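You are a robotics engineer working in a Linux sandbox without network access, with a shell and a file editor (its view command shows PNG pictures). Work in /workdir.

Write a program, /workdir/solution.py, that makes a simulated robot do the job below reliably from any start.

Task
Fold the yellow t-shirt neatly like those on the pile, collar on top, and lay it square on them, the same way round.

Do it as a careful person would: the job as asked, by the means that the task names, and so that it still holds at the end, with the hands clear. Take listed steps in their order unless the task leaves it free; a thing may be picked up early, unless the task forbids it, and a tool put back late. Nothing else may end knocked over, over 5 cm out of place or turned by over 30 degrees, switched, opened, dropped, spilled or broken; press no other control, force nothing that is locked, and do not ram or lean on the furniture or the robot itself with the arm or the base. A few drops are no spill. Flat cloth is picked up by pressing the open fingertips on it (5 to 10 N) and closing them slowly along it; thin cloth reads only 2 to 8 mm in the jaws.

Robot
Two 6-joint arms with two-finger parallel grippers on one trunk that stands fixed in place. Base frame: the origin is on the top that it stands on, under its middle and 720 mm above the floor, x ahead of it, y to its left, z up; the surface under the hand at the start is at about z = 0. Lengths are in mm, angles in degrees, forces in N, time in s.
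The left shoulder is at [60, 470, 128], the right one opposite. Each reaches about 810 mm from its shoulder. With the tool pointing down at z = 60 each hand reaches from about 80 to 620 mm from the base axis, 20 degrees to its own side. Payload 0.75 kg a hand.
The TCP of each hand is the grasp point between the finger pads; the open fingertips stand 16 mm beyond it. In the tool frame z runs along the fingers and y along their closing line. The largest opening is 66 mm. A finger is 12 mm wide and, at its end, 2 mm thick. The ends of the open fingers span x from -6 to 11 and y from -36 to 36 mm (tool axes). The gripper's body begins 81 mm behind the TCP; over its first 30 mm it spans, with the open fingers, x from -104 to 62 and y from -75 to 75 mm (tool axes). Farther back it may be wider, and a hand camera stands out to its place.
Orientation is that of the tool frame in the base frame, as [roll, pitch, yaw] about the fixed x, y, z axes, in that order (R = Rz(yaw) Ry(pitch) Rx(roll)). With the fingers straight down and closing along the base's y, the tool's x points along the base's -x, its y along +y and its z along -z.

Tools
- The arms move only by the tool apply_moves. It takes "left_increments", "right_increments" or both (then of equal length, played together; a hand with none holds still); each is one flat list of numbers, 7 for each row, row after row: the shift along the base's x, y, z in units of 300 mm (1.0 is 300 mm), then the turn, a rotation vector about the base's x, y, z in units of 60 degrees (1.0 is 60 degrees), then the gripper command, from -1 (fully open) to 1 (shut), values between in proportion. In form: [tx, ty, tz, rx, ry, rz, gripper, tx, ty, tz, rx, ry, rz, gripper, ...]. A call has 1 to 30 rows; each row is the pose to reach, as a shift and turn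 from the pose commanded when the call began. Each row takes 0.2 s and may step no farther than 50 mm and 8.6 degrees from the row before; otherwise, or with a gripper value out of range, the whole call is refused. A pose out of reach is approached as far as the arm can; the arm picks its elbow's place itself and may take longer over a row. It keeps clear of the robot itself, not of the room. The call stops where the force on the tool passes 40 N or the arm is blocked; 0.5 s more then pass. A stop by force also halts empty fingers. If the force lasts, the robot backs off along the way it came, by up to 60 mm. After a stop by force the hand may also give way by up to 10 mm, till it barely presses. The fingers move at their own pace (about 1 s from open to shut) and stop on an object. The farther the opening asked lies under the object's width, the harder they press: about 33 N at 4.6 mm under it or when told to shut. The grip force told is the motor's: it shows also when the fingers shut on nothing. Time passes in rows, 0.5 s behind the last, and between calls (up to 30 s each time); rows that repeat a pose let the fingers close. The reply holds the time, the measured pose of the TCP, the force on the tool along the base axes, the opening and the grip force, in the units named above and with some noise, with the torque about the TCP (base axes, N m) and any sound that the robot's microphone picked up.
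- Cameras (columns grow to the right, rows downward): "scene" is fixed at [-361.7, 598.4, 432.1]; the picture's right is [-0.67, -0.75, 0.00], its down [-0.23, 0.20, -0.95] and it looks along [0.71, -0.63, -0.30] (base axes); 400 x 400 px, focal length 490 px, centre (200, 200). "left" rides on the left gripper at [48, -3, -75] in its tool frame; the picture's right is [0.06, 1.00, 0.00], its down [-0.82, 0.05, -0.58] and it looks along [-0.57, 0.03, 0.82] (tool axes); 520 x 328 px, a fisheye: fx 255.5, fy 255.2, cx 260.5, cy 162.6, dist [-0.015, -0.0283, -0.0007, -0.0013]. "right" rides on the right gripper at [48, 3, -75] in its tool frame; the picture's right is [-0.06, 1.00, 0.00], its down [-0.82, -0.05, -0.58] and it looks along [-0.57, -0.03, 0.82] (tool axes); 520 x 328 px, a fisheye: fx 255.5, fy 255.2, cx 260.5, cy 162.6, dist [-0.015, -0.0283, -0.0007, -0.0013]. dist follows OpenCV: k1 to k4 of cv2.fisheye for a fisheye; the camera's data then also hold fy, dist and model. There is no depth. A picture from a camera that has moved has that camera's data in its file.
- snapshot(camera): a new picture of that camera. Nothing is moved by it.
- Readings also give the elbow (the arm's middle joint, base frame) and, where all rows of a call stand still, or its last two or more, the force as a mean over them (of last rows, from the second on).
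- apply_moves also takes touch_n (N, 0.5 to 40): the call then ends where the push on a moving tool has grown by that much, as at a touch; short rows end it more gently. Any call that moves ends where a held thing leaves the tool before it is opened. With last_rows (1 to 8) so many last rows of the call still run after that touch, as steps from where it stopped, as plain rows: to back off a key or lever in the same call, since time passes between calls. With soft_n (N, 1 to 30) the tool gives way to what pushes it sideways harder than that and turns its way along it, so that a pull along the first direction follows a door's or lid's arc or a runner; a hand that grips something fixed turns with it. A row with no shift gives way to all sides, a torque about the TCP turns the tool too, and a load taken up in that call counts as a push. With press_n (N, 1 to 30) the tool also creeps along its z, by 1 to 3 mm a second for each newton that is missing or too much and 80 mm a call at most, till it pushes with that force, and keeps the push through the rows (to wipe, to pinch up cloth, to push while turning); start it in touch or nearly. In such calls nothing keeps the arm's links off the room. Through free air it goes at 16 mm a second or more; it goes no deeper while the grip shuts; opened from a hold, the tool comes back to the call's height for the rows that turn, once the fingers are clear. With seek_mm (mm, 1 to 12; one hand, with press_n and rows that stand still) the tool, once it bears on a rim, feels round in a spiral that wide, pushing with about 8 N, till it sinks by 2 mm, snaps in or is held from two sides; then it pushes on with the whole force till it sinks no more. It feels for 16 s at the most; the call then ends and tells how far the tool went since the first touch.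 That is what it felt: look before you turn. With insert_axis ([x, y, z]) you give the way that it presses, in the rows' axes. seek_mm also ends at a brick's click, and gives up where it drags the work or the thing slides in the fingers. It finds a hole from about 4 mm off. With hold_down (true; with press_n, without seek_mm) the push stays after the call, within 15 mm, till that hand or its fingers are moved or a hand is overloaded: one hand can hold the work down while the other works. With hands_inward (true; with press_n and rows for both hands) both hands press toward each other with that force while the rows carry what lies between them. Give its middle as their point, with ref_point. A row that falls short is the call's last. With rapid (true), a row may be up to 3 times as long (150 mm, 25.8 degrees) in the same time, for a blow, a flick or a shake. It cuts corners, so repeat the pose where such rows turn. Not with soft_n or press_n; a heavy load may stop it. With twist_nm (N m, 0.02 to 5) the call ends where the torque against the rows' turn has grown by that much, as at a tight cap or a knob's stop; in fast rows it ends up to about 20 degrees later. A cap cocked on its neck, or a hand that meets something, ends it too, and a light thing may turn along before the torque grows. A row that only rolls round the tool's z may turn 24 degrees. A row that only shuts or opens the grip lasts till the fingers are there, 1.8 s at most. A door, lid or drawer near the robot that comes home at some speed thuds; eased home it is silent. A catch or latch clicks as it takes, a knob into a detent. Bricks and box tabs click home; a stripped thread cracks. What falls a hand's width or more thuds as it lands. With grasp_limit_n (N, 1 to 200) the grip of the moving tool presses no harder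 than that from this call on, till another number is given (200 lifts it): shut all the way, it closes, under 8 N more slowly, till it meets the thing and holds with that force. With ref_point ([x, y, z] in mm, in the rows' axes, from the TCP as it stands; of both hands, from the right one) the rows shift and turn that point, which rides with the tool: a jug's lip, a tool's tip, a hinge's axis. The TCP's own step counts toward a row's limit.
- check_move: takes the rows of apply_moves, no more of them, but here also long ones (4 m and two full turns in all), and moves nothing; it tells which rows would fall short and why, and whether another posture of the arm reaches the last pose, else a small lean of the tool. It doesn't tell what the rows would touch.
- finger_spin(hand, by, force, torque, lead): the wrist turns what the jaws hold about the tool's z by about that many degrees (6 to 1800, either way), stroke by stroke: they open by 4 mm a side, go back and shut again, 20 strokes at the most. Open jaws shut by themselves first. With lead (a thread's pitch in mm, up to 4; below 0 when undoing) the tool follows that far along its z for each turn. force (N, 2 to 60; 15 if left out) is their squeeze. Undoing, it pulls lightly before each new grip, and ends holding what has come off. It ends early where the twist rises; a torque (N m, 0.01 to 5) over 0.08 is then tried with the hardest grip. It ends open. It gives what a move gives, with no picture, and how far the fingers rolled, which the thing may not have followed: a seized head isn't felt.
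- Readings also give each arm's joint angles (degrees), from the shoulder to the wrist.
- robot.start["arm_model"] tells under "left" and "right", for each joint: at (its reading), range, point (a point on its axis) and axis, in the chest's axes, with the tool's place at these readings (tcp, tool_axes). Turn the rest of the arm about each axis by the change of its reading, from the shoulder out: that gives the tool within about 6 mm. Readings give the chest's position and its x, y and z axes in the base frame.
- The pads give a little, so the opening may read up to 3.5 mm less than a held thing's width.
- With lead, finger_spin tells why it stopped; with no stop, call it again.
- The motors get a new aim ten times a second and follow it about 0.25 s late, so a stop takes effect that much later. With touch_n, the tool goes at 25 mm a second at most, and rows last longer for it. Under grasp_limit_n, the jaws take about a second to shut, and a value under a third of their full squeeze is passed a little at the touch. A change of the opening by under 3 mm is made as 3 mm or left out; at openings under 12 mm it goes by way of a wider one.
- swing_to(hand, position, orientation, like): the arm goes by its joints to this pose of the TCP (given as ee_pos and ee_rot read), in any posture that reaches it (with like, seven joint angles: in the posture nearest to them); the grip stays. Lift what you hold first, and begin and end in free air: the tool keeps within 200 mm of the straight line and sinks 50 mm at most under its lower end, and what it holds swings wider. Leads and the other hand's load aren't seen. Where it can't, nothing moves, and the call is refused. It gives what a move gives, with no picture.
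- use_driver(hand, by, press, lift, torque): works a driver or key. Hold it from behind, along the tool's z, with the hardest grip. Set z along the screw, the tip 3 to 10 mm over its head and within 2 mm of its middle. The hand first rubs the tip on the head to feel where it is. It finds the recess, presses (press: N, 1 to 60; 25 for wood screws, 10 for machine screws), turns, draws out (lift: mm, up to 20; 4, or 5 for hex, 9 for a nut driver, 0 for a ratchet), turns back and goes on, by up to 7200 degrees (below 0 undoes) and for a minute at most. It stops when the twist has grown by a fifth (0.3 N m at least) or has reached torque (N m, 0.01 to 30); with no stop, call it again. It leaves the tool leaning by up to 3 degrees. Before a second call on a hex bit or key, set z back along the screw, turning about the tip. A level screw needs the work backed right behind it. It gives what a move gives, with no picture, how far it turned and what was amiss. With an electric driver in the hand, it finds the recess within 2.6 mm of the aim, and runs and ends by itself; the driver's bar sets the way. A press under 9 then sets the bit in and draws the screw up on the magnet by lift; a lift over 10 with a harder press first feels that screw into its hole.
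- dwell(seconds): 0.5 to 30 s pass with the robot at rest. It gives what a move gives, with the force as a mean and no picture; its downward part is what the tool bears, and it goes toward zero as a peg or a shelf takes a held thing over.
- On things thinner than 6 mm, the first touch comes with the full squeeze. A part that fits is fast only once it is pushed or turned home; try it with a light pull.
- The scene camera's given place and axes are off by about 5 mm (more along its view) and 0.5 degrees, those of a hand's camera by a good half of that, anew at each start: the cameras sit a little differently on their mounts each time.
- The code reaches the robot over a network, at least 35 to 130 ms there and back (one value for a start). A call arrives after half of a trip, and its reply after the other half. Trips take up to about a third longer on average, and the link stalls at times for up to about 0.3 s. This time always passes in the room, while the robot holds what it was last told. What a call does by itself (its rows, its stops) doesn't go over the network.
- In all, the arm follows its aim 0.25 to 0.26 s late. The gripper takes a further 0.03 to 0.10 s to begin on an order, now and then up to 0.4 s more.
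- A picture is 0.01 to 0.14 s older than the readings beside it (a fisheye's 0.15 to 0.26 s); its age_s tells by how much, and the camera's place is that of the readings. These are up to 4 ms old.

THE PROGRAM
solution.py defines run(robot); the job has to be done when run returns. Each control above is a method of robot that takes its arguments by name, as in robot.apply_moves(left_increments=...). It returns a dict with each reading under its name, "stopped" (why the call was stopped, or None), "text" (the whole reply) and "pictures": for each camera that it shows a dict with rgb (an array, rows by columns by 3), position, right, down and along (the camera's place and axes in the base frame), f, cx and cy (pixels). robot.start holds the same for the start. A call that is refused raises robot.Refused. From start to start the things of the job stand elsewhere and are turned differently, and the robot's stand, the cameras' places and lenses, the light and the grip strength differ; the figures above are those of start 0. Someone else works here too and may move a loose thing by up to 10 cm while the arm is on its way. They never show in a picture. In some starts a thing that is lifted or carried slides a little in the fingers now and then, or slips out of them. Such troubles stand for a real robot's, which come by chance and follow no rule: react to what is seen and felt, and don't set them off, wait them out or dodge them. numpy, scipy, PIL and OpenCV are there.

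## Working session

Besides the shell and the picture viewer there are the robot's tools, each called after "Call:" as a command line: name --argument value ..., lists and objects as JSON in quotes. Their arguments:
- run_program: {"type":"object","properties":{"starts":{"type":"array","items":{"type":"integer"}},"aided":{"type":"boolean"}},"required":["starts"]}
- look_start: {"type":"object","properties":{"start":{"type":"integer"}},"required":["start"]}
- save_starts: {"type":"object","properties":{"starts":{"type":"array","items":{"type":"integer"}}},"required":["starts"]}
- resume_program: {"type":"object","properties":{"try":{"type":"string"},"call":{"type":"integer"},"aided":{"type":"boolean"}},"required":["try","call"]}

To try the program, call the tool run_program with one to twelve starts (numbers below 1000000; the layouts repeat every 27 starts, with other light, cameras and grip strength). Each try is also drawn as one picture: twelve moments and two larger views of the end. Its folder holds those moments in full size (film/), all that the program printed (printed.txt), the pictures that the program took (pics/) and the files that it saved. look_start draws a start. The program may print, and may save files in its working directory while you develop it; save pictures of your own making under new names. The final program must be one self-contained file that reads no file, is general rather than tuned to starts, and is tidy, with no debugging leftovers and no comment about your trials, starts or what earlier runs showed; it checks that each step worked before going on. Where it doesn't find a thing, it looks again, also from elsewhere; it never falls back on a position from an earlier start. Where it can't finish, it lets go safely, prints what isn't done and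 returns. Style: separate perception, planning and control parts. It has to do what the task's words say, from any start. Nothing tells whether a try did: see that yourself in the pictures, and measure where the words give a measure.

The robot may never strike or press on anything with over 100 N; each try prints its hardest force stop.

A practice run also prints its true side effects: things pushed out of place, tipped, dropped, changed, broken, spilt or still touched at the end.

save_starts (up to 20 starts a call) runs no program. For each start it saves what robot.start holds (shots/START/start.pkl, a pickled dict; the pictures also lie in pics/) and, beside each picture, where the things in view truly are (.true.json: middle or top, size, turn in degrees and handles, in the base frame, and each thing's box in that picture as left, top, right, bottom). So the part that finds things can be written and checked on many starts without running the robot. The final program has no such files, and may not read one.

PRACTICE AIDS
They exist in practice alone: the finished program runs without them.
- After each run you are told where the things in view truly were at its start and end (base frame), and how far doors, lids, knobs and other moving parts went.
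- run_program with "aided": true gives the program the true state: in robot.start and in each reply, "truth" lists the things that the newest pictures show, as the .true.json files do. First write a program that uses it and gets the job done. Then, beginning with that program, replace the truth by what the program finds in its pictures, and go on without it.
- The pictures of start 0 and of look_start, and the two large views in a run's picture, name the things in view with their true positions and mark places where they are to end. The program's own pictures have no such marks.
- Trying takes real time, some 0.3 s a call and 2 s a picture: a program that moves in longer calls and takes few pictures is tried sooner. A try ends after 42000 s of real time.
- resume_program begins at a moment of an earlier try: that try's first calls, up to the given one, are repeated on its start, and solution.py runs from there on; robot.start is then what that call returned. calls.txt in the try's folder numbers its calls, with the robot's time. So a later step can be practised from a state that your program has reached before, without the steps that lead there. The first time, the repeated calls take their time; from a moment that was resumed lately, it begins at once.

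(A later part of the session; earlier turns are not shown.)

```bash
cd /workdir; cat src/c_shape.py; cat src/z_a.py
```

```text
# ---------------------------------------------------------------------------
# Perception: the shirt's shape
# ---------------------------------------------------------------------------

# The pattern of a flat t-shirt about its middle: across to the right, and along to the collar.
HEM = np.array([157.0, -212.0])
ARMPIT = np.array([157.0, 40.0])
CUFF = np.array([197.0, 22.0])
SLEEVE = np.array([240.0, 106.0])
SHOULDER_SEAM = np.array([150.0, 166.0])
COLLAR = np.array([50.0, 209.0])
NECK = np.array([20.0, 200.0])
PATTERN_CELL, PATTERN_SPAN = 2.0, 600.0
HEM_FITS, SHIRT_FITS = 5.5, 13.0


class Pattern:
    """A flat piece of cloth, given by the corners of its right half."""

    def __init__(self, *half):
        corners = np.vstack([half, np.array(half[::-1]) * [-1, 1]])
        size = int(2 * PATTERN_SPAN / PATTERN_CELL)
        cells = ((corners[:, ::-1] + PATTERN_SPAN) / PATTERN_CELL).round().astype(np.int32)
        self.field = PATTERN_CELL * signed_distance(cv2.fillPoly(np.zeros((size, size), np.uint8), [cells], 1) > 0)
        self.points = resample(corners, 14.0)

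    def distance(self, points):
        return lookup(self.field, (points + PATTERN_SPAN) / PATTERN_CELL)


SHIRT = Pattern(HEM, ARMPIT, CUFF, SLEEVE, SHOULDER_SEAM, COLLAR, NECK)
BODY = Pattern(HEM, SHOULDER_SEAM, COLLAR, NECK)


def beyond_fold(points, angle, offset):
    """How far points lie beyond a fold line, and the line's normal."""
    normal = unit(angle)
    return (points * normal).sum(-1, keepdims=True) - np.asarray(offset)[..., None], normal


def folded(points, folds):
    for angle, offset in folds:
        beyond, normal = beyond_fold(points, angle, offset)
        points = points - 2 * np.maximum(beyond, 0.0) * normal
    return points


class Shape:
    """The shirt lying on the table, folded along lines given as (normal's angle, offset).

    The sleeves may be tucked in.
    """

    def __init__(self, centre, toward, folds=()):
        self.frame = Box(np.asarray(centre, float), toward, 0.0, 0.0)
        self.folds = [tuple(fold) for fold in folds]

    def place(self, points):
        return self.frame.place(folded(np.asarray(points, float), self.folds))

    def folded_along(self, fold):
        return Shape(self.frame.centre, self.frame.heading, self.folds + [fold])

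    def distance(self, xy, pattern):
        """The signed distance of table points from the folded pattern."""
        points = self.frame.local(xy)[None]
        cut = np.full(points.shape[:-1], -np.inf)
        for angle, offset in reversed(self.folds):
            beyond, normal = beyond_fold(points, angle, offset)
            cut = np.concatenate([np.maximum(cut, beyond[..., 0])] * 2)
            points = np.concatenate([points, points - 2 * beyond * normal])
        return np.maximum(cut, pattern.distance(points)).min(0)

    def errors(self, outline):
        """How far the outline is from this shape, and this shape's edges are outside the outline."""
        points = outline.points[::3]
        return np.r_[np.maximum(self.distance(points, SHIRT), 0.0) + np.minimum(self.distance(points, BODY), 0.0),
                     np.maximum(outline.distance(self.place(BODY.points)), 0.0)]

    def misfit(self, outline):
        return np.sqrt(np.mean(self.errors(outline) ** 2))

    def fitted(self, outline):
        def shape(values):
            return Shape(values[:2], values[2], values[3:].reshape(-1, 2))

        def errors(values):
            return np.r_[shape(values).errors(outline), values[3:] - start[3:]]

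        start = np.r_[self.frame.centre, self.frame.heading, np.ravel(self.folds)]
        return shape(least_squares(errors, start, x_scale="jac", loss="soft_l1", f_scale=3.0, max_nfev=25).x)


# A hem's heading to the collar, its right (1) and left (-1) corners, and how much of it lies in wrinkles.
Hem = namedtuple("Hem", "axis corners slack")


def spread_hem(outline):
    """The hem if it lies spread out with the sides next to it; else None."""
    edges = BODY.points[(BODY.points[:, 1] < -60.0) & (length(np.abs(BODY.points) - np.abs(HEM)) > 40.0)]

    def errors(pose):
        return outline.distance(Shape(pose[:2], pose[2]).place(edges))

    best, least = None, HEM_FITS
    for corner, side in itertools.product(outline.corners(), (1, -1)):
        toward = corner.inward - 45.0 * side
        centre = Shape(corner.point, toward).place(-HEM * [side, 1])
        if outline.distance(Shape(centre, toward).place([0.0, -100.0])) < -60.0:
            pose = least_squares(errors, np.r_[centre, toward], loss="soft_l1", f_scale=3.0).x
            shape = Shape(pose[:2], pose[2])
            stray = np.maximum(shape.distance(outline.points, SHIRT) - 25.0, 0.0)
            misfit = np.sqrt(np.mean(errors(pose) ** 2) + np.mean(stray ** 2))
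            if misfit < least:
                best, least = Hem(pose[2], {end: shape.place(HEM * [end, 1]) for end in (1, -1)}, 0.0), misfit
    return best


def trailing_hem(outline, held):
    """The hem if it trails straight from the corner that the second of two hands has let go; else None."""
    for anchor, corner in itertools.product(outline.corners_near(held[1:]), outline.corners()):
        chord = corner.point - anchor.point
        edge = outline.distance(np.linspace(anchor.point, corner.point, 17)[2:-2])
        if (235.0 < length(chord) < 2 * HEM[0] and corner.angle < 108.0 and -20.0 < edge.min() and edge.max() < 10.0
                and length(corner.point - held).min() > 150.0):
            side = int(np.sign((outline.centre - anchor.point) @ unit(heading(chord) + 90.0)))
            return Hem(heading(chord) + 90.0 * side, {side: corner.point, -side: anchor.point},
                       HEM[0] - length(chord) / 2)
    return None


def far_pair(outline, held):
    """A corner that a hand has let go, and a far one that hung from it; else None. Blunt corners are mere folds.

    Hung from one hand, the other sleeve trails on the outer side; hung from two, it is the sharpest corner below.
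    """
    def promise(pair):
        anchor, corner = pair
        return length(corner.point - anchor.point) + (0.6 * corner.point[0] if len(held) == 1 else -4.0 * corner.angle)

    pairs = [(anchor, corner) for anchor, corner in itertools.product(outline.corners_near(held), outline.corners())
             if length(corner.point - anchor.point) > (370.0 if len(held) == 1 else 300.0)
             and corner.angle < 121.0 and length(corner.point - held).min() > 150.0]
    return max(pairs, key=promise, default=None)


# The pile's rounded edges stand out by this much beyond its outline.
PILE_RIM = 4.0
FRONT_SEAM = 0.03
HIGHEST_LOFT = 47.0


class Packet:
    """The folded shirt with its collar about `toward` a heading, measured against the top shirt of the pile."""

    def __init__(self, outline, toward, pile):
        self.outline = outline
        self.model = pile._replace(width=pile.width + 2 * PILE_RIM, length=pile.length + 2 * PILE_RIM)
        self.box = Box.around(outline.points, toward)

    def gaps(self):
        """How far the cloth stays inside its rectangle, along both sides and along the folded edge."""
        x, y = self.box.width / 2, self.box.length / 2
        edges = np.linspace([[-x, 15.0 - y], [x, 15.0 - y], [15.0 - x, -y]],
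                            [[-x, y - 60.0], [x, y - 60.0], [x - 15.0, -y]], 20)
        return self.outline.distance(self.box.place(edges))

    def fold_flaw(self, leeway):
        """What is not neat about the fold, or None."""
        box, gaps = self.box, self.gaps()
        if max(abs(box.width - self.model.width), abs(box.length - self.model.length)) > 20.0 * leeway:
            return f"the folded shirt measures {box.width:.0f} by {box.length:.0f} mm"
        if 1.0 - self.outline.area / (box.width * box.length) > 0.128 * leeway or gaps.max() > 20.0 * leeway:
            return "the folded shirt is not square"
        if np.median(gaps, 0).max() > 11.0 * leeway:
            return "something sticks out of the folded shirt"
        seam = neckline_strength(self.outline.views, "yellow", box.collar_end(), box.heading, self.outline.height + 6.0)
        if seam < 0.8 * FRONT_SEAM / leeway:
            return "the collar does not show in the middle on top"
        return None

    def loft_flaw(self, leeway):
        """What shows that it is not smooth as it lies on the table, or None."""
        return "the folded shirt is lumpy" if loft(self.outline.views, self.box) > HIGHEST_LOFT * leeway else None

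    def place_flaw(self, leeway):
        """What is wrong with how it lies on the pile, or None."""
        points, half = self.model.local(self.outline.points), np.array(self.model[2:]) / 2
        if np.abs([points.min(0) + half, points.max(0) - half]).max() > 19.0 * leeway:
            return "the shirt's edges do not lie over those of the pile"
        if abs(wrap(self.box.heading - self.model.heading)) > 8.0 * leeway:
            return "the shirt does not lie square on the pile"
        share, weight = vote(self.outline.views, "coloured", at_height(GRID, self.outline.height - 20.0))
        if (self.box.distance(GRID[(share > 0.8) & (weight > 0.05)]) > 25.0).sum() * CELL ** 2 > 500:
            return "the pile stands out under the shirt"
        return None


# --- practice recorder ---
import pickle,time,traceback,builtins
np.set_printoptions(precision=1,suppress=True,linewidth=200)
def print(*a):
    with open('log.txt','a') as f: builtins.print(*a,file=f)
def dump(x):
    with open('rec.pkl','ab') as f: pickle.dump(x,f)
class Rec:
    def __init__(s,robot):
        s.r=robot; s.start=robot.start; s.Refused=robot.Refused; s.n=0; s.t0=time.time(); s.Y=None; s.tag=''; s.shut=False
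    def note(s,name,a,r):
        s.n+=1
        for t in r.get('truth') or []:
            if t['name'][0]=='y': s.Y=t
        dump(dict(kind='call',n=s.n,name=name,args=a,tag=s.tag,reply={k:v for k,v in r.items() if k!='pictures' or name=='snapshot'}))
    def __getattr__(s,name):
        def f(**a):
            t=time.time(); r=getattr(s.r,name)(**a); s.note(name,a,r)
            if name=='apply_moves':
                H=[h for h in('left','right') if h+'_increments' in a]
                g=[a[h+'_increments'][-1] for h in H]
                if max(g)>-.99 or r['stopped'] or 'reach' in r['text']:
                    print(f"  [{s.n}] t={r['time_s']} real {time.time()-t:.0f}",*[f"{h[0]} {np.array(r[h+'_ee_pos'])} F{np.array(r[h+'_wrist_force'])} w{r[h+'_grip_width']}" for h in H],r['stopped'] or '',*[f'{k}:{v}' for k,v in r.items() if 'reach' in k or 'sound' in k])
                shut=max(g)>.99
                if shut or s.shut:
                    s.snapshot(camera='scene')
                    if s.tag not in('drag','lay_by_ends'):
                        for h in H: s.snapshot(camera=h)
                s.shut=shut
            return r
        return f
MOVES=16
class Dev(Job):
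    moves=0; rounds=0; force=False
    def survey(self):
        Job.survey(self); print('pile',np.r_[self.room.pile.centre,self.room.pile[1:]],self.room.pile_top,'placement',self.placement.frame[:2])
    def enter(self,stage):
        if stage==self.spread and self.stage==self.stack: self.rounds+=1
        Job.enter(self,stage)
    def look(self,*a):
        before=self.room.pile; o=Job.look(self,*a); p=self.room.pile
        print('  pile','unseen' if p is before else np.r_[p.centre-before.centre,p.heading-before.heading])
        dump(dict(kind='look',n=self.hands.robot.n,height=o.height,nviews=len(o.views),play=[v.play for v in o.views],errors={h:a.errors for h,a in self.hands.arms.items()},points=o.points,truth=self.hands.robot.Y,pile=tuple(self.room.pile),top=self.room.pile_top,walls=self.room.walls,shape=self.shapes and (tuple(self.shapes[-1].frame),self.shapes[-1].folds)))
        return o
    def fold_side(self,outline,frame,fold,*a):
        s=self.shapes[0]; print(' fold',np.round(fold,1),[int(x) for x in a],'shape',frame.centre,round(frame.heading,1),np.ravel(s.folds),round(s.misfit(outline),1)); Job.fold_side(self,outline,frame,fold,*a)
    def fold_half(self,o,b):
        print(' strip',np.r_[b.centre,b[1:]]); Job.fold_half(self,o,b)
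    def attempt(self,*a):
        if self.force and self.moves>=MOVES: raise StopIteration
        r=Job.attempt(self,*a); self.moves+=1; return r
_ff,_pf,_loft=Packet.fold_flaw,Packet.place_flaw,loft
def ff(self,leeway):
    b,m,g,o=self.box,self.model,self.gaps(),self.outline; f=_ff(self,leeway); on=o.height>20
    s=neckline_strength(o.views,'yellow',b.collar_end(),b.heading,o.height+6.)
    print('ON PILE' if on else ' packet',np.r_[m.local(b.centre),wrap(b.heading-m.heading)] if on else np.r_[b.centre,b.heading],f'{b.width:.0f}x{b.length:.0f} f{o.area/b.width/b.length:.2f} g{np.median(g,0).max():.0f}/{g.max():.0f} s{100*s:.1f}',f); return f
def pf(self,leeway):
    f=_pf(self,leeway); print('PLACE',f or 'OK'); job=JOB[0]
    if not f and job.force and job.rounds==0: job.hands.robot.snapshot(camera='scene'); return 'forced'
    return f
def loft(*a):
    r=_loft(*a); print('loft',r); return r
Packet.fold_flaw,Packet.place_flaw=ff,pf
def traced(name):
    f=getattr(Dev,name)
    def g(self,*a,**k):
        print('STEP',name,'call',self.hands.robot.n,'real',round(time.time()-self.hands.robot.t0)); self.hands.robot.tag=name; return f(self,*a,**k)
    setattr(Dev,name,g)
for name in('drag','lay_by_hem','lay_by_ends','fold_side','fold_half','lay_on_pile'): traced(name)
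_carry=Hands.carry
def carry(self,plan,outline):
    dump(dict(kind='plan',n=self.robot.n,tag=self.robot.tag,paths={h:tuple(p) for h,p in plan.paths.items()},rests=plan.rests,grips={h:tuple(c) for h,c in plan.grips.items()})); return _carry(self,plan,outline)
Hands.carry=carry
_shift=Outline.shift_in
def shift_in(self,*a):
    s=_shift(self,*a); print('  shift',s); return s
Outline.shift_in=shift_in
JOB=[None]
def script(job,R):
    JOB[0]=job; job.force='truth' in R.start
    for _ in range(MOVES+6 if job.force else STEP_LIMIT):
        try: job.step()
        except StopIteration: return print('CUT')
        if job.stage is None: return print('DONE',job.flaw)
def run(robot):
    R=Rec(robot)
    try: script(Dev(R),R)
    except Exception: print(traceback.format_exc())
```

```bash
cd /workdir; cat src/b_perception.py
```

```text
# ---------------------------------------------------------------------------
# Perception: pictures, calibration and the top view
# ---------------------------------------------------------------------------

CELL = 2.5
FINGERFUL = 480.0
PINCH_OPENING, SWEEP = 46.0, 20.0
LEAST_SIDE_ROOM = 600.0
CLEAR_AGREEMENT = 0.2
GRID_ORIGIN = np.array([-220.0, -640.0])
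GRID = GRID_ORIGIN + CELL * np.moveaxis(np.indices((420, 512)), 0, -1)


def to_cells(xy):
    return (np.asarray(xy) - GRID_ORIGIN) / CELL


def lookup(image, cells):
    cells = np.asarray(cells, float)
    values = ndimage.map_coordinates(image, cells.reshape(-1, 2).T, order=1, mode="nearest")
    return values.reshape(cells.shape[:-1])


def signed_distance(mask):
    """Distance in cells from the mask's border, negative inside."""
    return np.where(mask, 0.5 - ndimage.distance_transform_edt(mask),
                    ndimage.distance_transform_edt(~mask) - 0.5)


def largest_patch(mask):
    labels, count = ndimage.label(ndimage.binary_opening(mask))
    if not count:
        return np.zeros_like(mask)
    return ndimage.binary_fill_holes(labels == np.bincount(labels.ravel())[1:].argmax() + 1)


def border(mask):
    contours, _ = cv2.findContours(mask.astype(np.uint8), cv2.RETR_EXTERNAL, cv2.CHAIN_APPROX_NONE)
    return GRID_ORIGIN + CELL * max(contours, key=len)[:, 0, ::-1]


def blur(image, sigma):
    return cv2.GaussianBlur(image.astype(np.float32), (0, 0), sigma)


def detail(image, valid, fine, coarse):
    """Band-pass filter that ignores what lies outside `valid`."""
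    def smooth(sigma):
        return blur(image * valid, sigma) / (blur(valid, sigma) + 1e-4)
    return (smooth(fine) - smooth(coarse)) * valid


class View:
    """A picture of a hand's camera, sorted by colour, with the camera's pose."""

    # Turn and shift of the camera that the arm's model does not explain.
    SPREAD = np.array([0.3, 0.3, 0.3, 2.5, 2.5, 2.5])

    def __init__(self, arm, picture, joints):
        self.arm, self.picture, self.joints = arm, picture, joints
        read = forward(arm.hand, joints)
        self.mount_place = (np.asarray(picture["position"]) - read.tip) @ read.tool
        self.mount_axes = np.array([picture[k] for k in ("right", "down", "along")]) @ read.tool
        self.play = np.zeros(len(self.SPREAD))
        self.sort_colours(np.asarray(picture["rgb"]))

    def sort_colours(self, rgb):
        logs = np.log(blur(rgb, 0.7) + 6.0)
        chroma = logs[..., [0, 2]] - logs[..., [1]]
        dark = logs.max(-1) < np.log(70.0)
        fingers = dark & (logs.max(-1) > np.log(30.0))
        if fingers.any():
            chroma -= np.median(chroma[fingers], 0)
        red, blue = chroma[..., 0], chroma[..., 1]
        grey = ndimage.binary_opening((length(chroma) < 0.11) | (dark & (blue > -0.4)), iterations=2)
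        self.open = ~ndimage.binary_dilation(grey, iterations=3)
        self.yellow = (blue < -0.45) & (red > -0.05) & (red < -blue)
        self.table = ndimage.binary_erosion((red < -0.09) & (blue > -0.35) & ~dark, iterations=2)
        self.coloured = (red > 0.27) & ~self.yellow & (blue > -0.45)
        self.brightness = np.log(rgb[..., :2].mean(-1) + 6.0)

    def pose(self, change=None):
        """The camera's place and axes, for any changes to the arm's errors and the play."""
        values = np.r_[self.arm.errors, self.play] + (0.0 if change is None else change)
        links = self.arm.links(self.joints, values[..., :15])
        offset = links.tool @ (self.mount_place + values[..., 12:15])[..., None]
        turn = rotation(values[..., 15:18]) @ links.tool @ rotation(values[..., 9:12])
        return links.tip + offset[..., 0] + values[..., 18:], self.mount_axes @ np.swapaxes(turn, -1, -2)

    def doubt(self):
        """How far the play may be from nothing; wider for a view that has proved to be far off."""
        return self.SPREAD * max(1.0, (length(self.play / self.SPREAD) / 2.5) ** 2)

    def rays(self, points):
        place, axes = self.pose()
        return (points - place) @ axes.T

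    def ground(self, rays):
        """Where rays meet the table, and how that depends on the pose's parameters."""
        step = 0.01
        place, axes = self.pose(np.vstack([np.zeros(21), step * np.eye(21)]))
        way = rays @ axes
        spots = place[:, None, :2] - way[..., :2] * place[:, None, 2:] / way[..., 2:]
        return spots[0], np.moveaxis(spots[1:] - spots[0], 0, -1) / step

    def sample(self, points, *images):
        """The images' values where a grid of points shows; zero outside the picture."""
        lens, rays = self.picture, self.rays(points)
        radius = length(rays[..., :2]) + 1e-9
        angle = np.arctan2(radius, rays[..., 2])
        bent = angle * np.polyval(np.r_[np.asarray(lens["dist"])[::-1], 1.0], angle ** 2)
        scale = np.where(angle < 1.1, bent, 100.0) / radius
        columns = (lens["cx"] + lens["f"] * scale * rays[..., 0]).astype(np.float32)
        rows = (lens["cy"] + lens["fy"] * scale * rays[..., 1]).astype(np.float32)
        return [cv2.remap(image.astype(np.float32), columns, rows, cv2.INTER_LINEAR) for image in images]

    def weight(self, points):
        """How well the points are seen: most from near by and from straight above."""
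        way = self.pose()[0] - points
        return (way[..., 2] / length(way)) ** 4 * (400.0 / length(way)) ** 2

    def texture(self):
        """The table's mottling seen from above, and where it is seen."""
        image, table = self.sample(at_height(GRID, 0.0), blur(self.brightness, 0.7), self.table)
        valid = (table > 0.99).astype(np.float32)
        grain = detail(image, valid, 1.0, 5.0)
        if valid.any():
            grain /= 1.5 * np.median(np.abs(grain[valid > 0])) + 1e-9
        energy = blur(np.minimum(grain ** 2, 100.0), 3.5)
        return (grain / np.sqrt(1.0 + energy ** 2 / 4)).astype(np.float32), valid


def match_textures(first, second, search, half=18, spacing=26):
    """Table points of the first texture, and where the second one shows them."""
    size = 2 * half + 1
    usable = (cv2.blur(first[1], (size, size)) > 0.9) & (cv2.blur(second[1], (size, size)) > 0.6)
    padded = np.pad(second[0], search + half)
    pairs = []
    for row, column in np.argwhere(usable[half:-half:spacing, half:-half:spacing]) * spacing + half:
        patch = first[0][row - half:row + half + 1, column - half:column + half + 1]
        window = padded[row:row + size + 2 * search, column:column + size + 2 * search]
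        scores = cv2.matchTemplate(window, patch, cv2.TM_CCOEFF_NORMED)
        _, best, _, (j, i) = cv2.minMaxLoc(scores)
        if best > 0.5 and 0 < min(i, j) and max(i, j) < 2 * search:
            before, after = scores[[i - 1, i], [j, j - 1]], scores[[i + 1, i], [j, j + 1]]
            peak = [i, j] + 0.5 * (before - after) / (before + after - 2 * best - 1e-6)
            pairs.append([[row, column], peak + [row - search, column - search]])
    pairs = np.array(pairs, np.float32).reshape(-1, 2, 2)
    if len(pairs) < 5:
        return None
    _, agree = cv2.estimateAffine2D(pairs[:, 0].copy(), pairs[:, 1].copy(), ransacReprojThreshold=2.5)
    if agree is None or agree.sum() < 5:
        return None
    return at_height(GRID_ORIGIN + CELL * pairs[agree[:, 0] > 0].transpose(1, 0, 2), 0.0)


def robust_rows(misfit, slope, scale):
    """Weighted rows of a least-squares problem in which points that fit badly count little."""
    weight = 0.5 / np.sqrt(1.0 + (length(misfit) / scale) ** 2)
    return (misfit * weight[:, None]).ravel(), (slope * weight[:, None, None]).reshape(misfit.size, -1)


def calibrate(arms, views):
    """Find the arms' errors from how the table's mottling lines up between the views."""
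    owners = [(arms[hand], "errors") for hand in HANDS] + [(view, "play") for view in views]
    ends = np.cumsum([len(owner.SPREAD) for owner, _ in owners])
    slots = np.split(np.arange(ends[-1]), ends[:-1])
    columns = [np.r_[slots[HANDS.index(view.arm.hand)], slot] for view, slot in zip(views, slots[2:])]
    for search in (36, 12, 4):
        textures = [view.texture() for view in views]
        ties = []
        for i, j in itertools.combinations(range(len(views)), 2):
            points = match_textures(textures[i], textures[j], search)
            if points is not None:
                ties.append((i, views[i].rays(points[0]), j, views[j].rays(points[1])))
        for scale in (30.0, 8.0, 2.0):
            values = np.concatenate([getattr(*owner) for owner in owners])
            doubt = np.concatenate([Arm.SPREAD] * 2 + [view.doubt() for view in views])
            normal, gradient = np.diag(doubt ** -2.0), values / doubt ** 2
            for i, rays_i, j, rays_j in ties:
                (spots_i, slope_i), (spots_j, slope_j) = views[i].ground(rays_i), views[j].ground(rays_j)
                slope = np.zeros(spots_i.shape + values.shape)
                slope[..., columns[i]] += slope_i
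                slope[..., columns[j]] -= slope_j
                misfit, slope = robust_rows(spots_i - spots_j, slope, scale)
                normal += slope.T @ slope
                gradient += slope.T @ misfit
            values -= np.linalg.solve(normal, gradient)
            for owner, slot in zip(owners, slots):
                setattr(*owner, values[slot])
    if len(ties) < len(views):
        raise Setback("the cameras' views of the table do not line up")


def table_texture(views):
    """The table's mottling from all views, as a reference for later ones."""
    grains, valids = zip(*(view.texture() for view in views))
    weights = np.array([valid * view.weight(at_height(GRID, 0.0)) for valid, view in zip(valids, views)])
    grain = (weights * grains).sum(0) / (weights.sum(0) + 1e-6)
    return grain.astype(np.float32), (weights.sum(0) > 0.02).astype(np.float32)


def register(view, reference):
    """Refine a view's pose against the table's mottling."""
    points = match_textures(view.texture(), reference, 12, spacing=13)
    if points is None:
        return
    rays = view.rays(points[0])
    for scale in (8.0, 2.0, 2.0):
        spots, slope = view.ground(rays)
        misfit, slope = robust_rows(spots - points[1, :, :2], slope[..., 15:], scale)
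        view.play = view.play - np.linalg.solve(slope.T @ slope + np.diag(view.doubt() ** -2.0),
                                                slope.T @ misfit + view.play / view.doubt() ** 2)


def vote(views, colour, points):
    """The share of the views that show a colour at a grid of points, and their total weight."""
    votes, total = 0.0, 0.0
    for view in views:
        shown, visible = view.sample(points, getattr(view, colour), view.open)
        weight = view.weight(points) * (visible > 0.99)
        votes, total = votes + weight * shown, total + weight
    return votes / (total + 1e-9), total


class Outline:
    """The yellow shirt seen from above, taken to lie at a given height."""

    def __init__(self, views, height):
        self.views, self.height = views, height
        share, weight = vote(views, "yellow", at_height(GRID, height))
        seen = weight > 0.04
        nearest_seen = ndimage.distance_transform_edt(~seen, return_distances=False, return_indices=True)
        cloth = (share > 0.65)[tuple(nearest_seen)] & (seen | (robot_distance(at_height(GRID, height)) > 0.0))
        self.mask = largest_patch(blur(cloth, 1.0) > 0.5)
        if (self.mask & seen).sum() * CELL ** 2 < 5000:
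            raise Setback("the yellow shirt is not in view")
        self.field = CELL * signed_distance(self.mask)
        self.points = resample(border(self.mask), 4.0)
        self.centre = GRID[self.mask].mean(0)
        self.area = self.mask.sum() * CELL ** 2
        self.poorly_seen = (lookup(weight, to_cells(self.points)) < 0.4).mean()

    def distance(self, xy):
        return lookup(self.field, to_cells(xy))

    def corners(self, reach=45.0):
        """The outline's corners, sharpest first, as (point, inward heading, opening angle)."""
        steps = int(reach / 4.0)
        before = np.roll(self.points, steps, 0) - self.points
        after = np.roll(self.points, -steps, 0) - self.points
        angle = np.abs(wrap(heading(before) - heading(after)))
        inward = heading(before / length(before)[:, None] + after / length(after)[:, None])
        angle[self.distance(self.points + 8.0 * unit(inward)) > 0] = 180.0
        sharpest = angle <= ndimage.minimum_filter1d(angle, steps + 1, mode="wrap")
        found = sorted(np.flatnonzero(sharpest & (angle < 140)), key=lambda i: angle[i])
        return [Corner(self.points[i], inward[i], angle[i]) for i in found]

    def corners_near(self, points):
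        """The corner nearest to each of the points that has one close by."""
        nearest = [(min(self.corners(), key=lambda corner: length(corner.point - point)), point) for point in points]
        return [corner for corner, point in nearest if length(corner.point - point) < 70.0]

    def long_box(self, near_heading):
        """The rectangle round the outline that runs along its long axis."""
        axis = heading(np.linalg.eigh(np.cov(GRID[self.mask].T))[1][:, 1])
        return Box.along(self.points, near_heading + wrap(2 * (axis - near_heading)) / 2)

    def spot(self, point, inward):
        return pinch_spot(lambda xy: self.distance(xy) < 0, point, inward)

    def grip(self, corner):
        """A pinch that closes across the tip of a corner."""
        return Grip(self.spot(corner.point, corner.inward), corner.inward, corner.inward + 90.0)

    def edge_grip(self, corner, closing, over):
        """A pinch near a corner that sweeps the cloth's edge along `closing` against the inner finger."""
        return Grip(self.spot(corner.point, corner.inward), corner.inward, closing, SWEEP, over)

    def shoulder_grip(self, strip, side):
        """A pinch at the right (side 1) or left (-1) shoulder of a shirt whose sides are folded in."""
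        corner, closing = self.outermost(strip.heading - 45.0 * side), strip.heading + 180.0 - 15.0 * side
        return Grip(self.spot(corner.point, corner.inward) + 2.0 * unit(closing), corner.inward, closing,
                    SWEEP + 2.0, strip.heading + 180.0, 3.0, PINCH_OPENING + 4.0)

    def side_grip(self, packet, side, below):
        """A pinch through all layers at the right (side 1) or left (-1) edge of a folded shirt, `below` its collar."""
        level = np.abs(packet.local(self.points)[:, 1] - packet.length / 2 + below) < 5.0
        edge = self.outermost(packet.heading - 90.0 * side, level)
        return Grip(edge.point + 20.0 * unit(edge.inward), edge.inward, packet.heading + 180.0 - 80.0 * side,
                    SWEEP - 1.0, packet.heading + 180.0, thickness=9.0, opening=60.0, steady=True)

    def outermost(self, toward, among=slice(None)):
        """The corner that stands out farthest along a heading, among some of the outline's points."""
        points = self.points[among]
        if not len(points):
            raise Unreachable("the shirt has no edge where it is to be pinched")
        return Corner(points[np.argmax(points @ unit(toward))], toward + 180.0)

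    def shift_in(self, view, fingers, grip):
        """How far from its place in this outline a view from just above shows the spot to pinch."""
        def is_cloth(xy):
            return view.sample(at_height(xy, self.height), view.yellow & ~fingers)[0] > 0.5

        shift = pinch_spot(is_cloth, grip.point, grip.inward) - self.spot(grip.point, grip.inward)
        if length(shift) > 25.0:
            raise Setback("the shirt is no longer where it was seen")
        return shift


Corner = namedtuple("Corner", "point inward angle", defaults=(90.0,))

# A pinch at `point`: the fingers close along `closing` while the hand moves that way by `sweep`.
# `over` is the heading along which the cloth is then turned over, if it is.
# The inner finger presses on cloth of some `thickness`; the outer one reaches down beside it.
# A `steady` hand keeps the tilt with which it has pinched, so as not to twist the cloth.
Grip = namedtuple("Grip", "point inward closing sweep over thickness opening steady",
                  defaults=(0.0, 0.0, 0.0, PINCH_OPENING, False))


def pinch_spot(is_cloth, point, inward, radius=60.0, step=1.25):
    """The middle of the fingerful of cloth near `point` that stands out farthest against `inward`."""
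    steps = np.arange(-radius, radius + step, step)
    patch = np.stack(np.meshgrid(steps, steps, indexing="ij"), -1)
    cloth = patch[ndimage.binary_opening(is_cloth(point + patch), iterations=2)]
    count = int(FINGERFUL / step ** 2)
    if len(cloth) < 2 * count:
        raise Setback("the shirt is not where it was expected")
    depth = cloth @ unit(inward) + (cloth @ unit(inward + 90.0)) ** 2 / 150.0
    return point + cloth[np.argsort(depth)[:count]].mean(0)


class Box(namedtuple("Box", "centre heading width length")):
    """A rectangle on the table; its length runs along `heading`."""

    @classmethod
    def around(cls, points, near_heading):
        angle = cv2.minAreaRect(points.astype(np.float32))[2]
        return cls.along(points, near_heading + (angle - near_heading + 45.0) % 90.0 - 45.0)

    @classmethod
    def along(cls, points, angle):
        axes = unit(np.array([angle - 90.0, angle]))
        low, high = (points @ axes.T).min(0), (points @ axes.T).max(0)
        return cls((low + high) / 2 @ axes, angle, *(high - low))

    def place(self, local):
        return self.centre + np.asarray(local) @ unit(np.array([self.heading - 90.0, self.heading]))

    def collar_end(self):
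        return self.place([0.0, self.length / 2])

    def corners(self):
        return self.place(np.array([[1, 1], [-1, 1], [-1, -1], [1, -1]]) * [self.width / 2, self.length / 2])

    def local(self, xy):
        return (xy - self.centre) @ unit(np.array([self.heading - 90.0, self.heading])).T

    def distance(self, xy):
        beyond = np.abs(self.local(xy)) - [self.width / 2, self.length / 2]
        return length(np.maximum(beyond, 0.0)) + np.minimum(beyond.max(-1), 0.0)


def neckline_strength(views, colour, top, toward, height):
    """How clearly the dark seam of a front neckline shows in the middle below the collar's top at `top`."""
    patch = at_height(Box(top, toward, 0.0, 0.0).place(np.moveaxis(np.mgrid[-90:91:2.0, -120:21:2.0], 0, -1)), height)
    grain, total = 0.0, 1e-12
    for view in views:
        image, valid = view.sample(patch, view.brightness, getattr(view, colour) & view.open)
        valid = ndimage.binary_erosion(valid > 0.99, iterations=2)
        weight = valid * view.weight(patch) ** 5
        grain, total = grain + weight * detail(image, valid, 1.0, 4.0), total + weight
    middle, depth, half_width, rise, slant = (grid.reshape(-1, 1) for grid in np.meshgrid(
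        np.arange(-18.0, 19.0, 2.0), np.arange(48.0, 83.0, 2.0), [35.0, 44.0], [15.0, 22.0, 29.0], [-5.0, 0.0, 5.0]))
    along = np.linspace(-1.0, 1.0, 41)
    seams = np.stack([middle + half_width * along, rise * np.abs(along) ** 2.3 + slant * along - depth], -1)
    return np.percentile(-lookup(grain / total, (seams + [90.0, 120.0]) / 2.0), 35, axis=1).max()


def loft(views, box):
    """How high the yellow cloth's lumps stand over the table, by the heights at which the views of its knit agree."""
    x, y = box.width / 2 - 18.0, box.length / 2 - 25.0
    patch = box.place(np.moveaxis(np.mgrid[-x:x:1.5, -y:y:1.5], 0, -1))

    def agreement(height):
        points, grains, weights = at_height(patch, height), [], []
        for view in views:
            image, valid = view.sample(points, view.brightness, view.yellow & view.open)
            grain = detail(image, valid > 0.99, 0.8, 3.0)
            weights.append((valid > 0.99) * view.weight(points) ** 0.5)
            grains.append(weights[-1] * grain / np.sqrt(blur(grain ** 2, 5.0) + 1e-6))
        products = [blur(np.sum(parts, 0) ** 2 - np.sum(np.square(parts), 0), 7.0) for parts in (grains, weights)]
        return products[0] / (products[1] + 1e-3)

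    heights = np.arange(4.0, 80.0, 2.0)
    scores = np.array([agreement(height) for height in heights])
    return np.percentile(heights[scores.argmax(0)] * (scores.max(0) > CLEAR_AGREEMENT), 96)


def pile_border(views, top):
    share, weight = vote(views, "coloured", at_height(GRID, top - 10.0))
    patch = largest_patch((share > 0.6) & (weight > 0.05))
    if patch.sum() * CELL ** 2 < 15000:
        raise Setback("the pile is not in view")
    return resample(border(patch), 4.0)


def find_pile(views):
    """The top shirt of the pile as a Box headed to its collar, and the pile's height."""
    share, weight = vote(views, "coloured", at_height(GRID, 30.0))
    patch = largest_patch((share > 0.5) & (weight > 0.05))
    if patch.sum() * CELL ** 2 < 15000:
        raise Setback("the pile is not in view")
    around = ndimage.find_objects(ndimage.binary_dilation(patch, iterations=20).astype(int))[0]

    def disagreement(height):
        share, weight = vote(views, "coloured", at_height(GRID[around], height))
        return (share * (1 - share) * (weight > 0.05)).sum()

    top = min(np.arange(10.0, 100.0, 3.0), key=disagreement) + 10.0
    points = pile_border(views, top)
    boxes = [Box.around(points, angle) for angle in (0.0, 90.0, 180.0, -90.0)]
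    return max(boxes, key=lambda box: neckline_strength(views, "coloured", box.collar_end(), box.heading, top)), top


def follow_pile(views, pile, top):
    """The pile where the views show it; None unless they show all of it."""
    try:
        seen = Box.around(pile_border(views, top), pile.heading)
    except Setback:
        return None
    if max(abs(seen.width - pile.width), abs(seen.length - pile.length)) > 10.0:
        return None
    return pile._replace(centre=seen.centre, heading=seen.heading)


def find_walls(views):
    """The table's far and side edges, as outward normals and their distances from the origin."""
    count = sum(view.sample(at_height(GRID, 0.0), view.table)[0] > 0.9 for view in views)
    hull = cv2.convexHull(border(largest_patch(count >= 2)).astype(np.float32))[:, 0]
    normals = unit(np.arange(-90.0, 91.0, 2.0))
    return normals, np.maximum((hull @ normals.T).max(0), LEAST_SIDE_ROOM * np.abs(normals[:, 1]))
```

```bash
cd /workdir/dev; cat feas.py feas4.py; cat /tmp/q5.py; cat /tmp/b3.py; cat rv.py | head -80
```

```text
import sys,pickle,time; sys.path.insert(0,'/workdir/dev')
from core import *
LAY=pickle.load(open('/workdir/dev/layouts.pkl','rb'))
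class O(Outline):
    def __init__(s,mask): s.mask=mask; s.field=CELL*signed_distance(mask); s.points=resample(border(mask),4.); s.centre=GRID[mask].mean(0)
def show(plan):
    d=''
    for h,p in plan.paths.items():
        ln=np.degrees(np.arccos(np.clip(-p.tools[:,2,2],-1,1))); sk=wrap(2*(heading(p.tools[0][:,1])-plan.grips[h].closing))/2
        d+=f' {h[0]} sk{sk:3.0f} lean {ln[0]:2.0f}/{ln[plan.rests[1]]:2.0f}/{ln[plan.rests[-2]]:2.0f}'
    return d
def make(i):
    class R: start=pickle.load(open('/workdir/shots/0/start.pkl','rb'))
    job=Job(R); p,job.room.pile_top,job.room.walls,err,_=LAY[i]; job.room.pile=Box(*p)
    for h in HANDS: job.hands.arms[h].errors=err[h]
    job.placement=choose_placement(job.room,180.); job.out=[]
    def carry(plan,o): job.out.append(show(plan)); job.plan=plan
    job.hands.carry=carry; return job
def tryit(job,f,*a):
    t=time.time()
    try: f(*a)
    except Unreachable: job.out.append(' UNREACHABLE'.ljust(45))
    job.out[-1]+=f' {time.time()-t:2.0f}s'
FOLDS=[(1.,88.),(179.,88.)]
def chain(i,half=None,stack=None,shift=(0,-5)):
    job=make(i); f=job.placement.frame
    if half: job.HALF=half
    if stack: job.STACK=stack
    o=O(Shape(f.place(shift),f.heading,FOLDS).distance(GRID,SHIRT)<0); tryit(job,job.fold_half,o,o.long_box(f.heading))
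    drawn=job.HALF[3]-SAG; g=Shape(f.place(np.add(shift,[0,drawn-8])),f.heading,FOLDS+[(90.,-6.)])
    o=O(g.distance(GRID,SHIRT)<0); tryit(job,job.lay_on_pile,o,Box.around(o.points,f.heading-180))
    return f'{i:2d}'+' |'.join(job.out)
if __name__=='__main__':
    from multiprocessing import Pool
    L=eval(sys.argv[1]); a=eval(sys.argv[2]) if len(sys.argv)>2 else ()
    with Pool(2) as P:
        for s in P.starmap(chain,[(i,*a) for i in L]): print(s)
import sys,pickle,time; sys.path.insert(0,'/workdir/dev')
from feas import *
import core
def rel(T,toward):
    f,r=unit(toward),unit(toward-90.); z=T[:,2]; y=T[:2,1]
    return f"{np.degrees(np.arcsin(z[:2]@f)):4.0f}{np.degrees(np.arcsin(z[:2]@r)):4.0f}{wrap(2*(heading(y)-toward-90))/2:4.0f}"
def describe(plan,B,p):
    R=plan.rests
    return ' || '.join(h[0]+rel(T[0],B.heading)+' |'+rel(T[R[1]],p.heading)+' |'+rel(T[R[2]],p.heading) for h,(P,T) in plan.paths.items())+f' op {plan.grips["left"].opening:.0f}/{plan.opening:.0f}'
_s=core.stacking; last=[None]
def st(*a): last[0]=a[3:]; return _s(*a)
core.stacking=st
def chain(i,half=88.,shift=(0,-5),turn=-4.):
    job=make(i); f=job.placement.frame
    g=Shape(f.place(np.add(shift,[0,110])),f.heading+turn,[(1.,half),(179.,half),(90.,-10.)])
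    o=O(g.distance(GRID,SHIRT)<0); B=Box.around(o.points,f.heading-180); t=time.time()
    try: job.lay_on_pile(o,B)
    except Unreachable: return f'{i:2d} UNREACHABLE {time.time()-t:.0f}s'
    return f'{i:2d} '+describe(job.plan,B,job.room.pile)+f' {[round(float(x)) for x in last[0]]} {time.time()-t:.0f}s'
if __name__=='__main__':
    from multiprocessing import Pool
    a=eval(sys.argv[2]) if len(sys.argv)>2 else ()
    with Pool(2) as P:
        for s in P.starmap(chain,[(i,*a) for i in eval(sys.argv[1])],1): print(s)
import sys,pickle; sys.path.insert(0,'/workdir/dev')
from rv import *
from feas4 import rel
for r in runs(int(sys.argv[1])):
    K=looks(r); s=r.split('start')[1]
    for i,k in enumerate(K):
        for e in k['plans']:
            if e['tag']=='lay_on_pile':
                p=Box(*k['pile']); B=Box.around(k['points'],k['shape'][0][1]+180); R=e['rests']
                P=e['paths']['left'][0]; back=p.local(P[R[2],:2])[1]-p.local(P[R[1],:2])[1]
                mg=[(robot_distance(balls(forward(h,inverse(h,*e['paths'][h])),12.))-BALL_RADII)[:,4:].min(0) for h in HANDS]
                print(s,i,f'B{B.centre.round()} {wrap(B.heading):.0f} P{p.heading:.0f}',' || '.join(h[0]+rel(T[0],B.heading)+' |'+rel(T[R[1]],p.heading)+' |'+rel(T[R[2]],p.heading) for h,(P,T) in e['paths'].items()),f'back {back:.0f} hand {mg[0][:8].min():.0f} arm {mg[0][8:].min():.0f} r {mg[1].min():.0f}')
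import sys,pickle,glob,re; sys.path.insert(0,'/workdir/dev')
from rv import *
np.set_printoptions(precision=0,suppress=True,linewidth=200)
P=pickle.load(open('/workdir/runs/023_start0/probe.pkl','rb'))
out=[]
for p in P:
    if p['kind']!='post': continue
    t=p['reply'].get('left hand would fall short','')
    m=re.search(r"\(row (\d+): ([^;]*); short by ([\d.]+) mm",t)
    if not m or 'body' not in m[2]: continue
    i=int(m[1])-1; tip=p['tips'][i]+[float(m[3]),0,0]
    if i==0: continue
    q=inverse('left',tip,p['tools'][i]); L=forward('left',q); c=robot_distance(balls(L,46.))-BALL_RADII
    out.append((c.argmin(),c.min(),q,L.wrist))
for b in sorted(set(o[0] for o in out)): print(b,np.array(sorted(o[1] for o in out if o[0]==b)))
for o in sorted(out,key=lambda o:-o[1])[:14]: print(o[0],round(o[1]),o[2],o[3])
pickle.dump(out,open('/tmp/bound.pkl','wb'))
"""viewer for recorded runs"""
import sys,glob; sys.path.insert(0,'/workdir/dev')
from core import *
import rec
from cam import tile,save
from t1 import jr
def looks(run):
    """list of (look record, views, tag of the step before, tag of the step after, plan after)"""
    L=rec.load(run); out=[]; snaps=[]; read=None; tag='start'
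    for e in L:
        if e['kind']=='call':
            if e['name']=='snapshot':
                c=e['args']['camera']
                if c!='scene': snaps.append((c,e['reply']['pictures'][c],read))
            else: read=e['reply']
        elif e['kind']=='look':
            out.append(dict(e,snaps=snaps[-e['nviews']:],before=tag,plans=[]))
        elif e['kind']=='plan':
            tag=e['tag']
            if out: out[-1]['plans'].append(e)
    return out
def views(k):
    if 'V' not in k:
        arms={h:Arm(h) for h in HANDS}
        for h in HANDS: arms[h].errors=k['errors'][h]
        k['V']=[View(arms[c],p,jr(c,r)) for c,p,r in k['snaps']]
        for v,p in zip(k['V'],k['play']): v.play=p
    return k['V']
class Top:
    def __init__(s,V,h=3,x=(80,680),y=(-250,430),res=2.,power=2):
        s.x,s.y,s.res=x,y,res
        X,Y=np.meshgrid(np.arange(x[1],x[0],-res),np.arange(y[1],y[0],-res),indexing='ij'); P=at_height(np.stack([X,Y],-1),h); acc=0;tot=0
        for v in V:
            rgb,o=v.sample(P,v.picture['rgb'],v.open); w=(v.weight(P)**power*(o>.99))[...,None]; acc=acc+rgb*w; tot=tot+w
        s.im=np.ascontiguousarray((acc/(tot+1e-30)).astype(np.uint8))
    def px(s,p): return (int(round((s.y[1]-p[1])/s.res)),int(round((s.x[1]-p[0])/s.res)))
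    def truth(s,T):
        for p,t in zip(T['own_corners']+[T['neck']],'0123n'):
            cv2.circle(s.im,s.px(p),2,(255,0,255)); cv2.putText(s.im,t,s.px(np.array(p[:2])-[0,6]),0,.4,(0,0,255))
    def text(s,t): cv2.putText(s.im,t,(3,12),0,.4,(255,255,255))
    def plan(s,e):
        for h,(tips,tools) in e['paths'].items():
            a=tips[0,:2]; y=tools[0][:2,1]; cv2.line(s.im,s.px(a-23*y),s.px(a+23*y),(255,0,0) if h=='left' else (0,0,255),1)
    def poly(s,P,col=(255,255,255),closed=True): cv2.polylines(s.im,[np.array([s.px(p) for p in P])],closed,col)
def scenes(run,lo=0,hi=999):
    return [(e['n'],e['tag'],e['reply']['pictures']['scene']['rgb']) for e in rec.load(run) if e['kind']=='call' and e['name']=='snapshot' and e['args']['camera']=='scene' and lo<=e['n']<=hi]
def runs(n): return sorted(glob.glob(f'/workdir/runs/{n:03d}_*'),key=lambda r:int(r.split('start')[1]))
def sheet(n,sel,cols,name='a',starts=None,**kw):
    ims=[]
    for r in runs(n):
        if starts and int(r.split('start')[1]) not in starts: continue
        for i,k in enumerate(looks(r)):
            if sel(i,k):
                t=Top(views(k),k['height'],**kw)
                if k['truth']: t.truth(k['truth'])
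                t.text(f"{r.split('start')[1]}#{i} {k['before']}")
                for e in k['plans']: t.plan(e)
                ims.append(t.im)
    save(tile(ims,cols),name); return len(ims)
def hovers(run):
    """(plan, hand, view, truth, look) of the close looks"""
    L=rec.load(run); out=[]; plan=None; left=[]; K=iter(looks(run))
    for e in L:
        if e['kind']=='look': k=next(K)
        elif e['kind']=='plan': plan=e; left=list(e['paths'])
        elif e['kind']=='call':
            if e['name']!='snapshot':
                read=e['reply']
                if any(v[-1]>.99 for n,v in e['args'].items() if 'increments' in n): left=[]
            elif e['args']['camera'] in left:
                h=e['args']['camera']; a=Arm(h); a.errors=k['errors'][h]; left.remove(h)
                out.append((plan,h,View(a,e['reply']['pictures'][h],jr(h,read)),k['truth'],k))
    return out
def story(n,starts,first,cols,name='a',**kw):
    """one row a try: the looks from the step `first` on, leaving out those after which nothing moved"""
    ims=[]
    for r in runs(n):
        s=int(r.split('start')[1])
        if s not in starts: continue
        K=looks(r); i0=[i for i,k in enumerate(K) if k['before']==first][-1]; row=[]
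```

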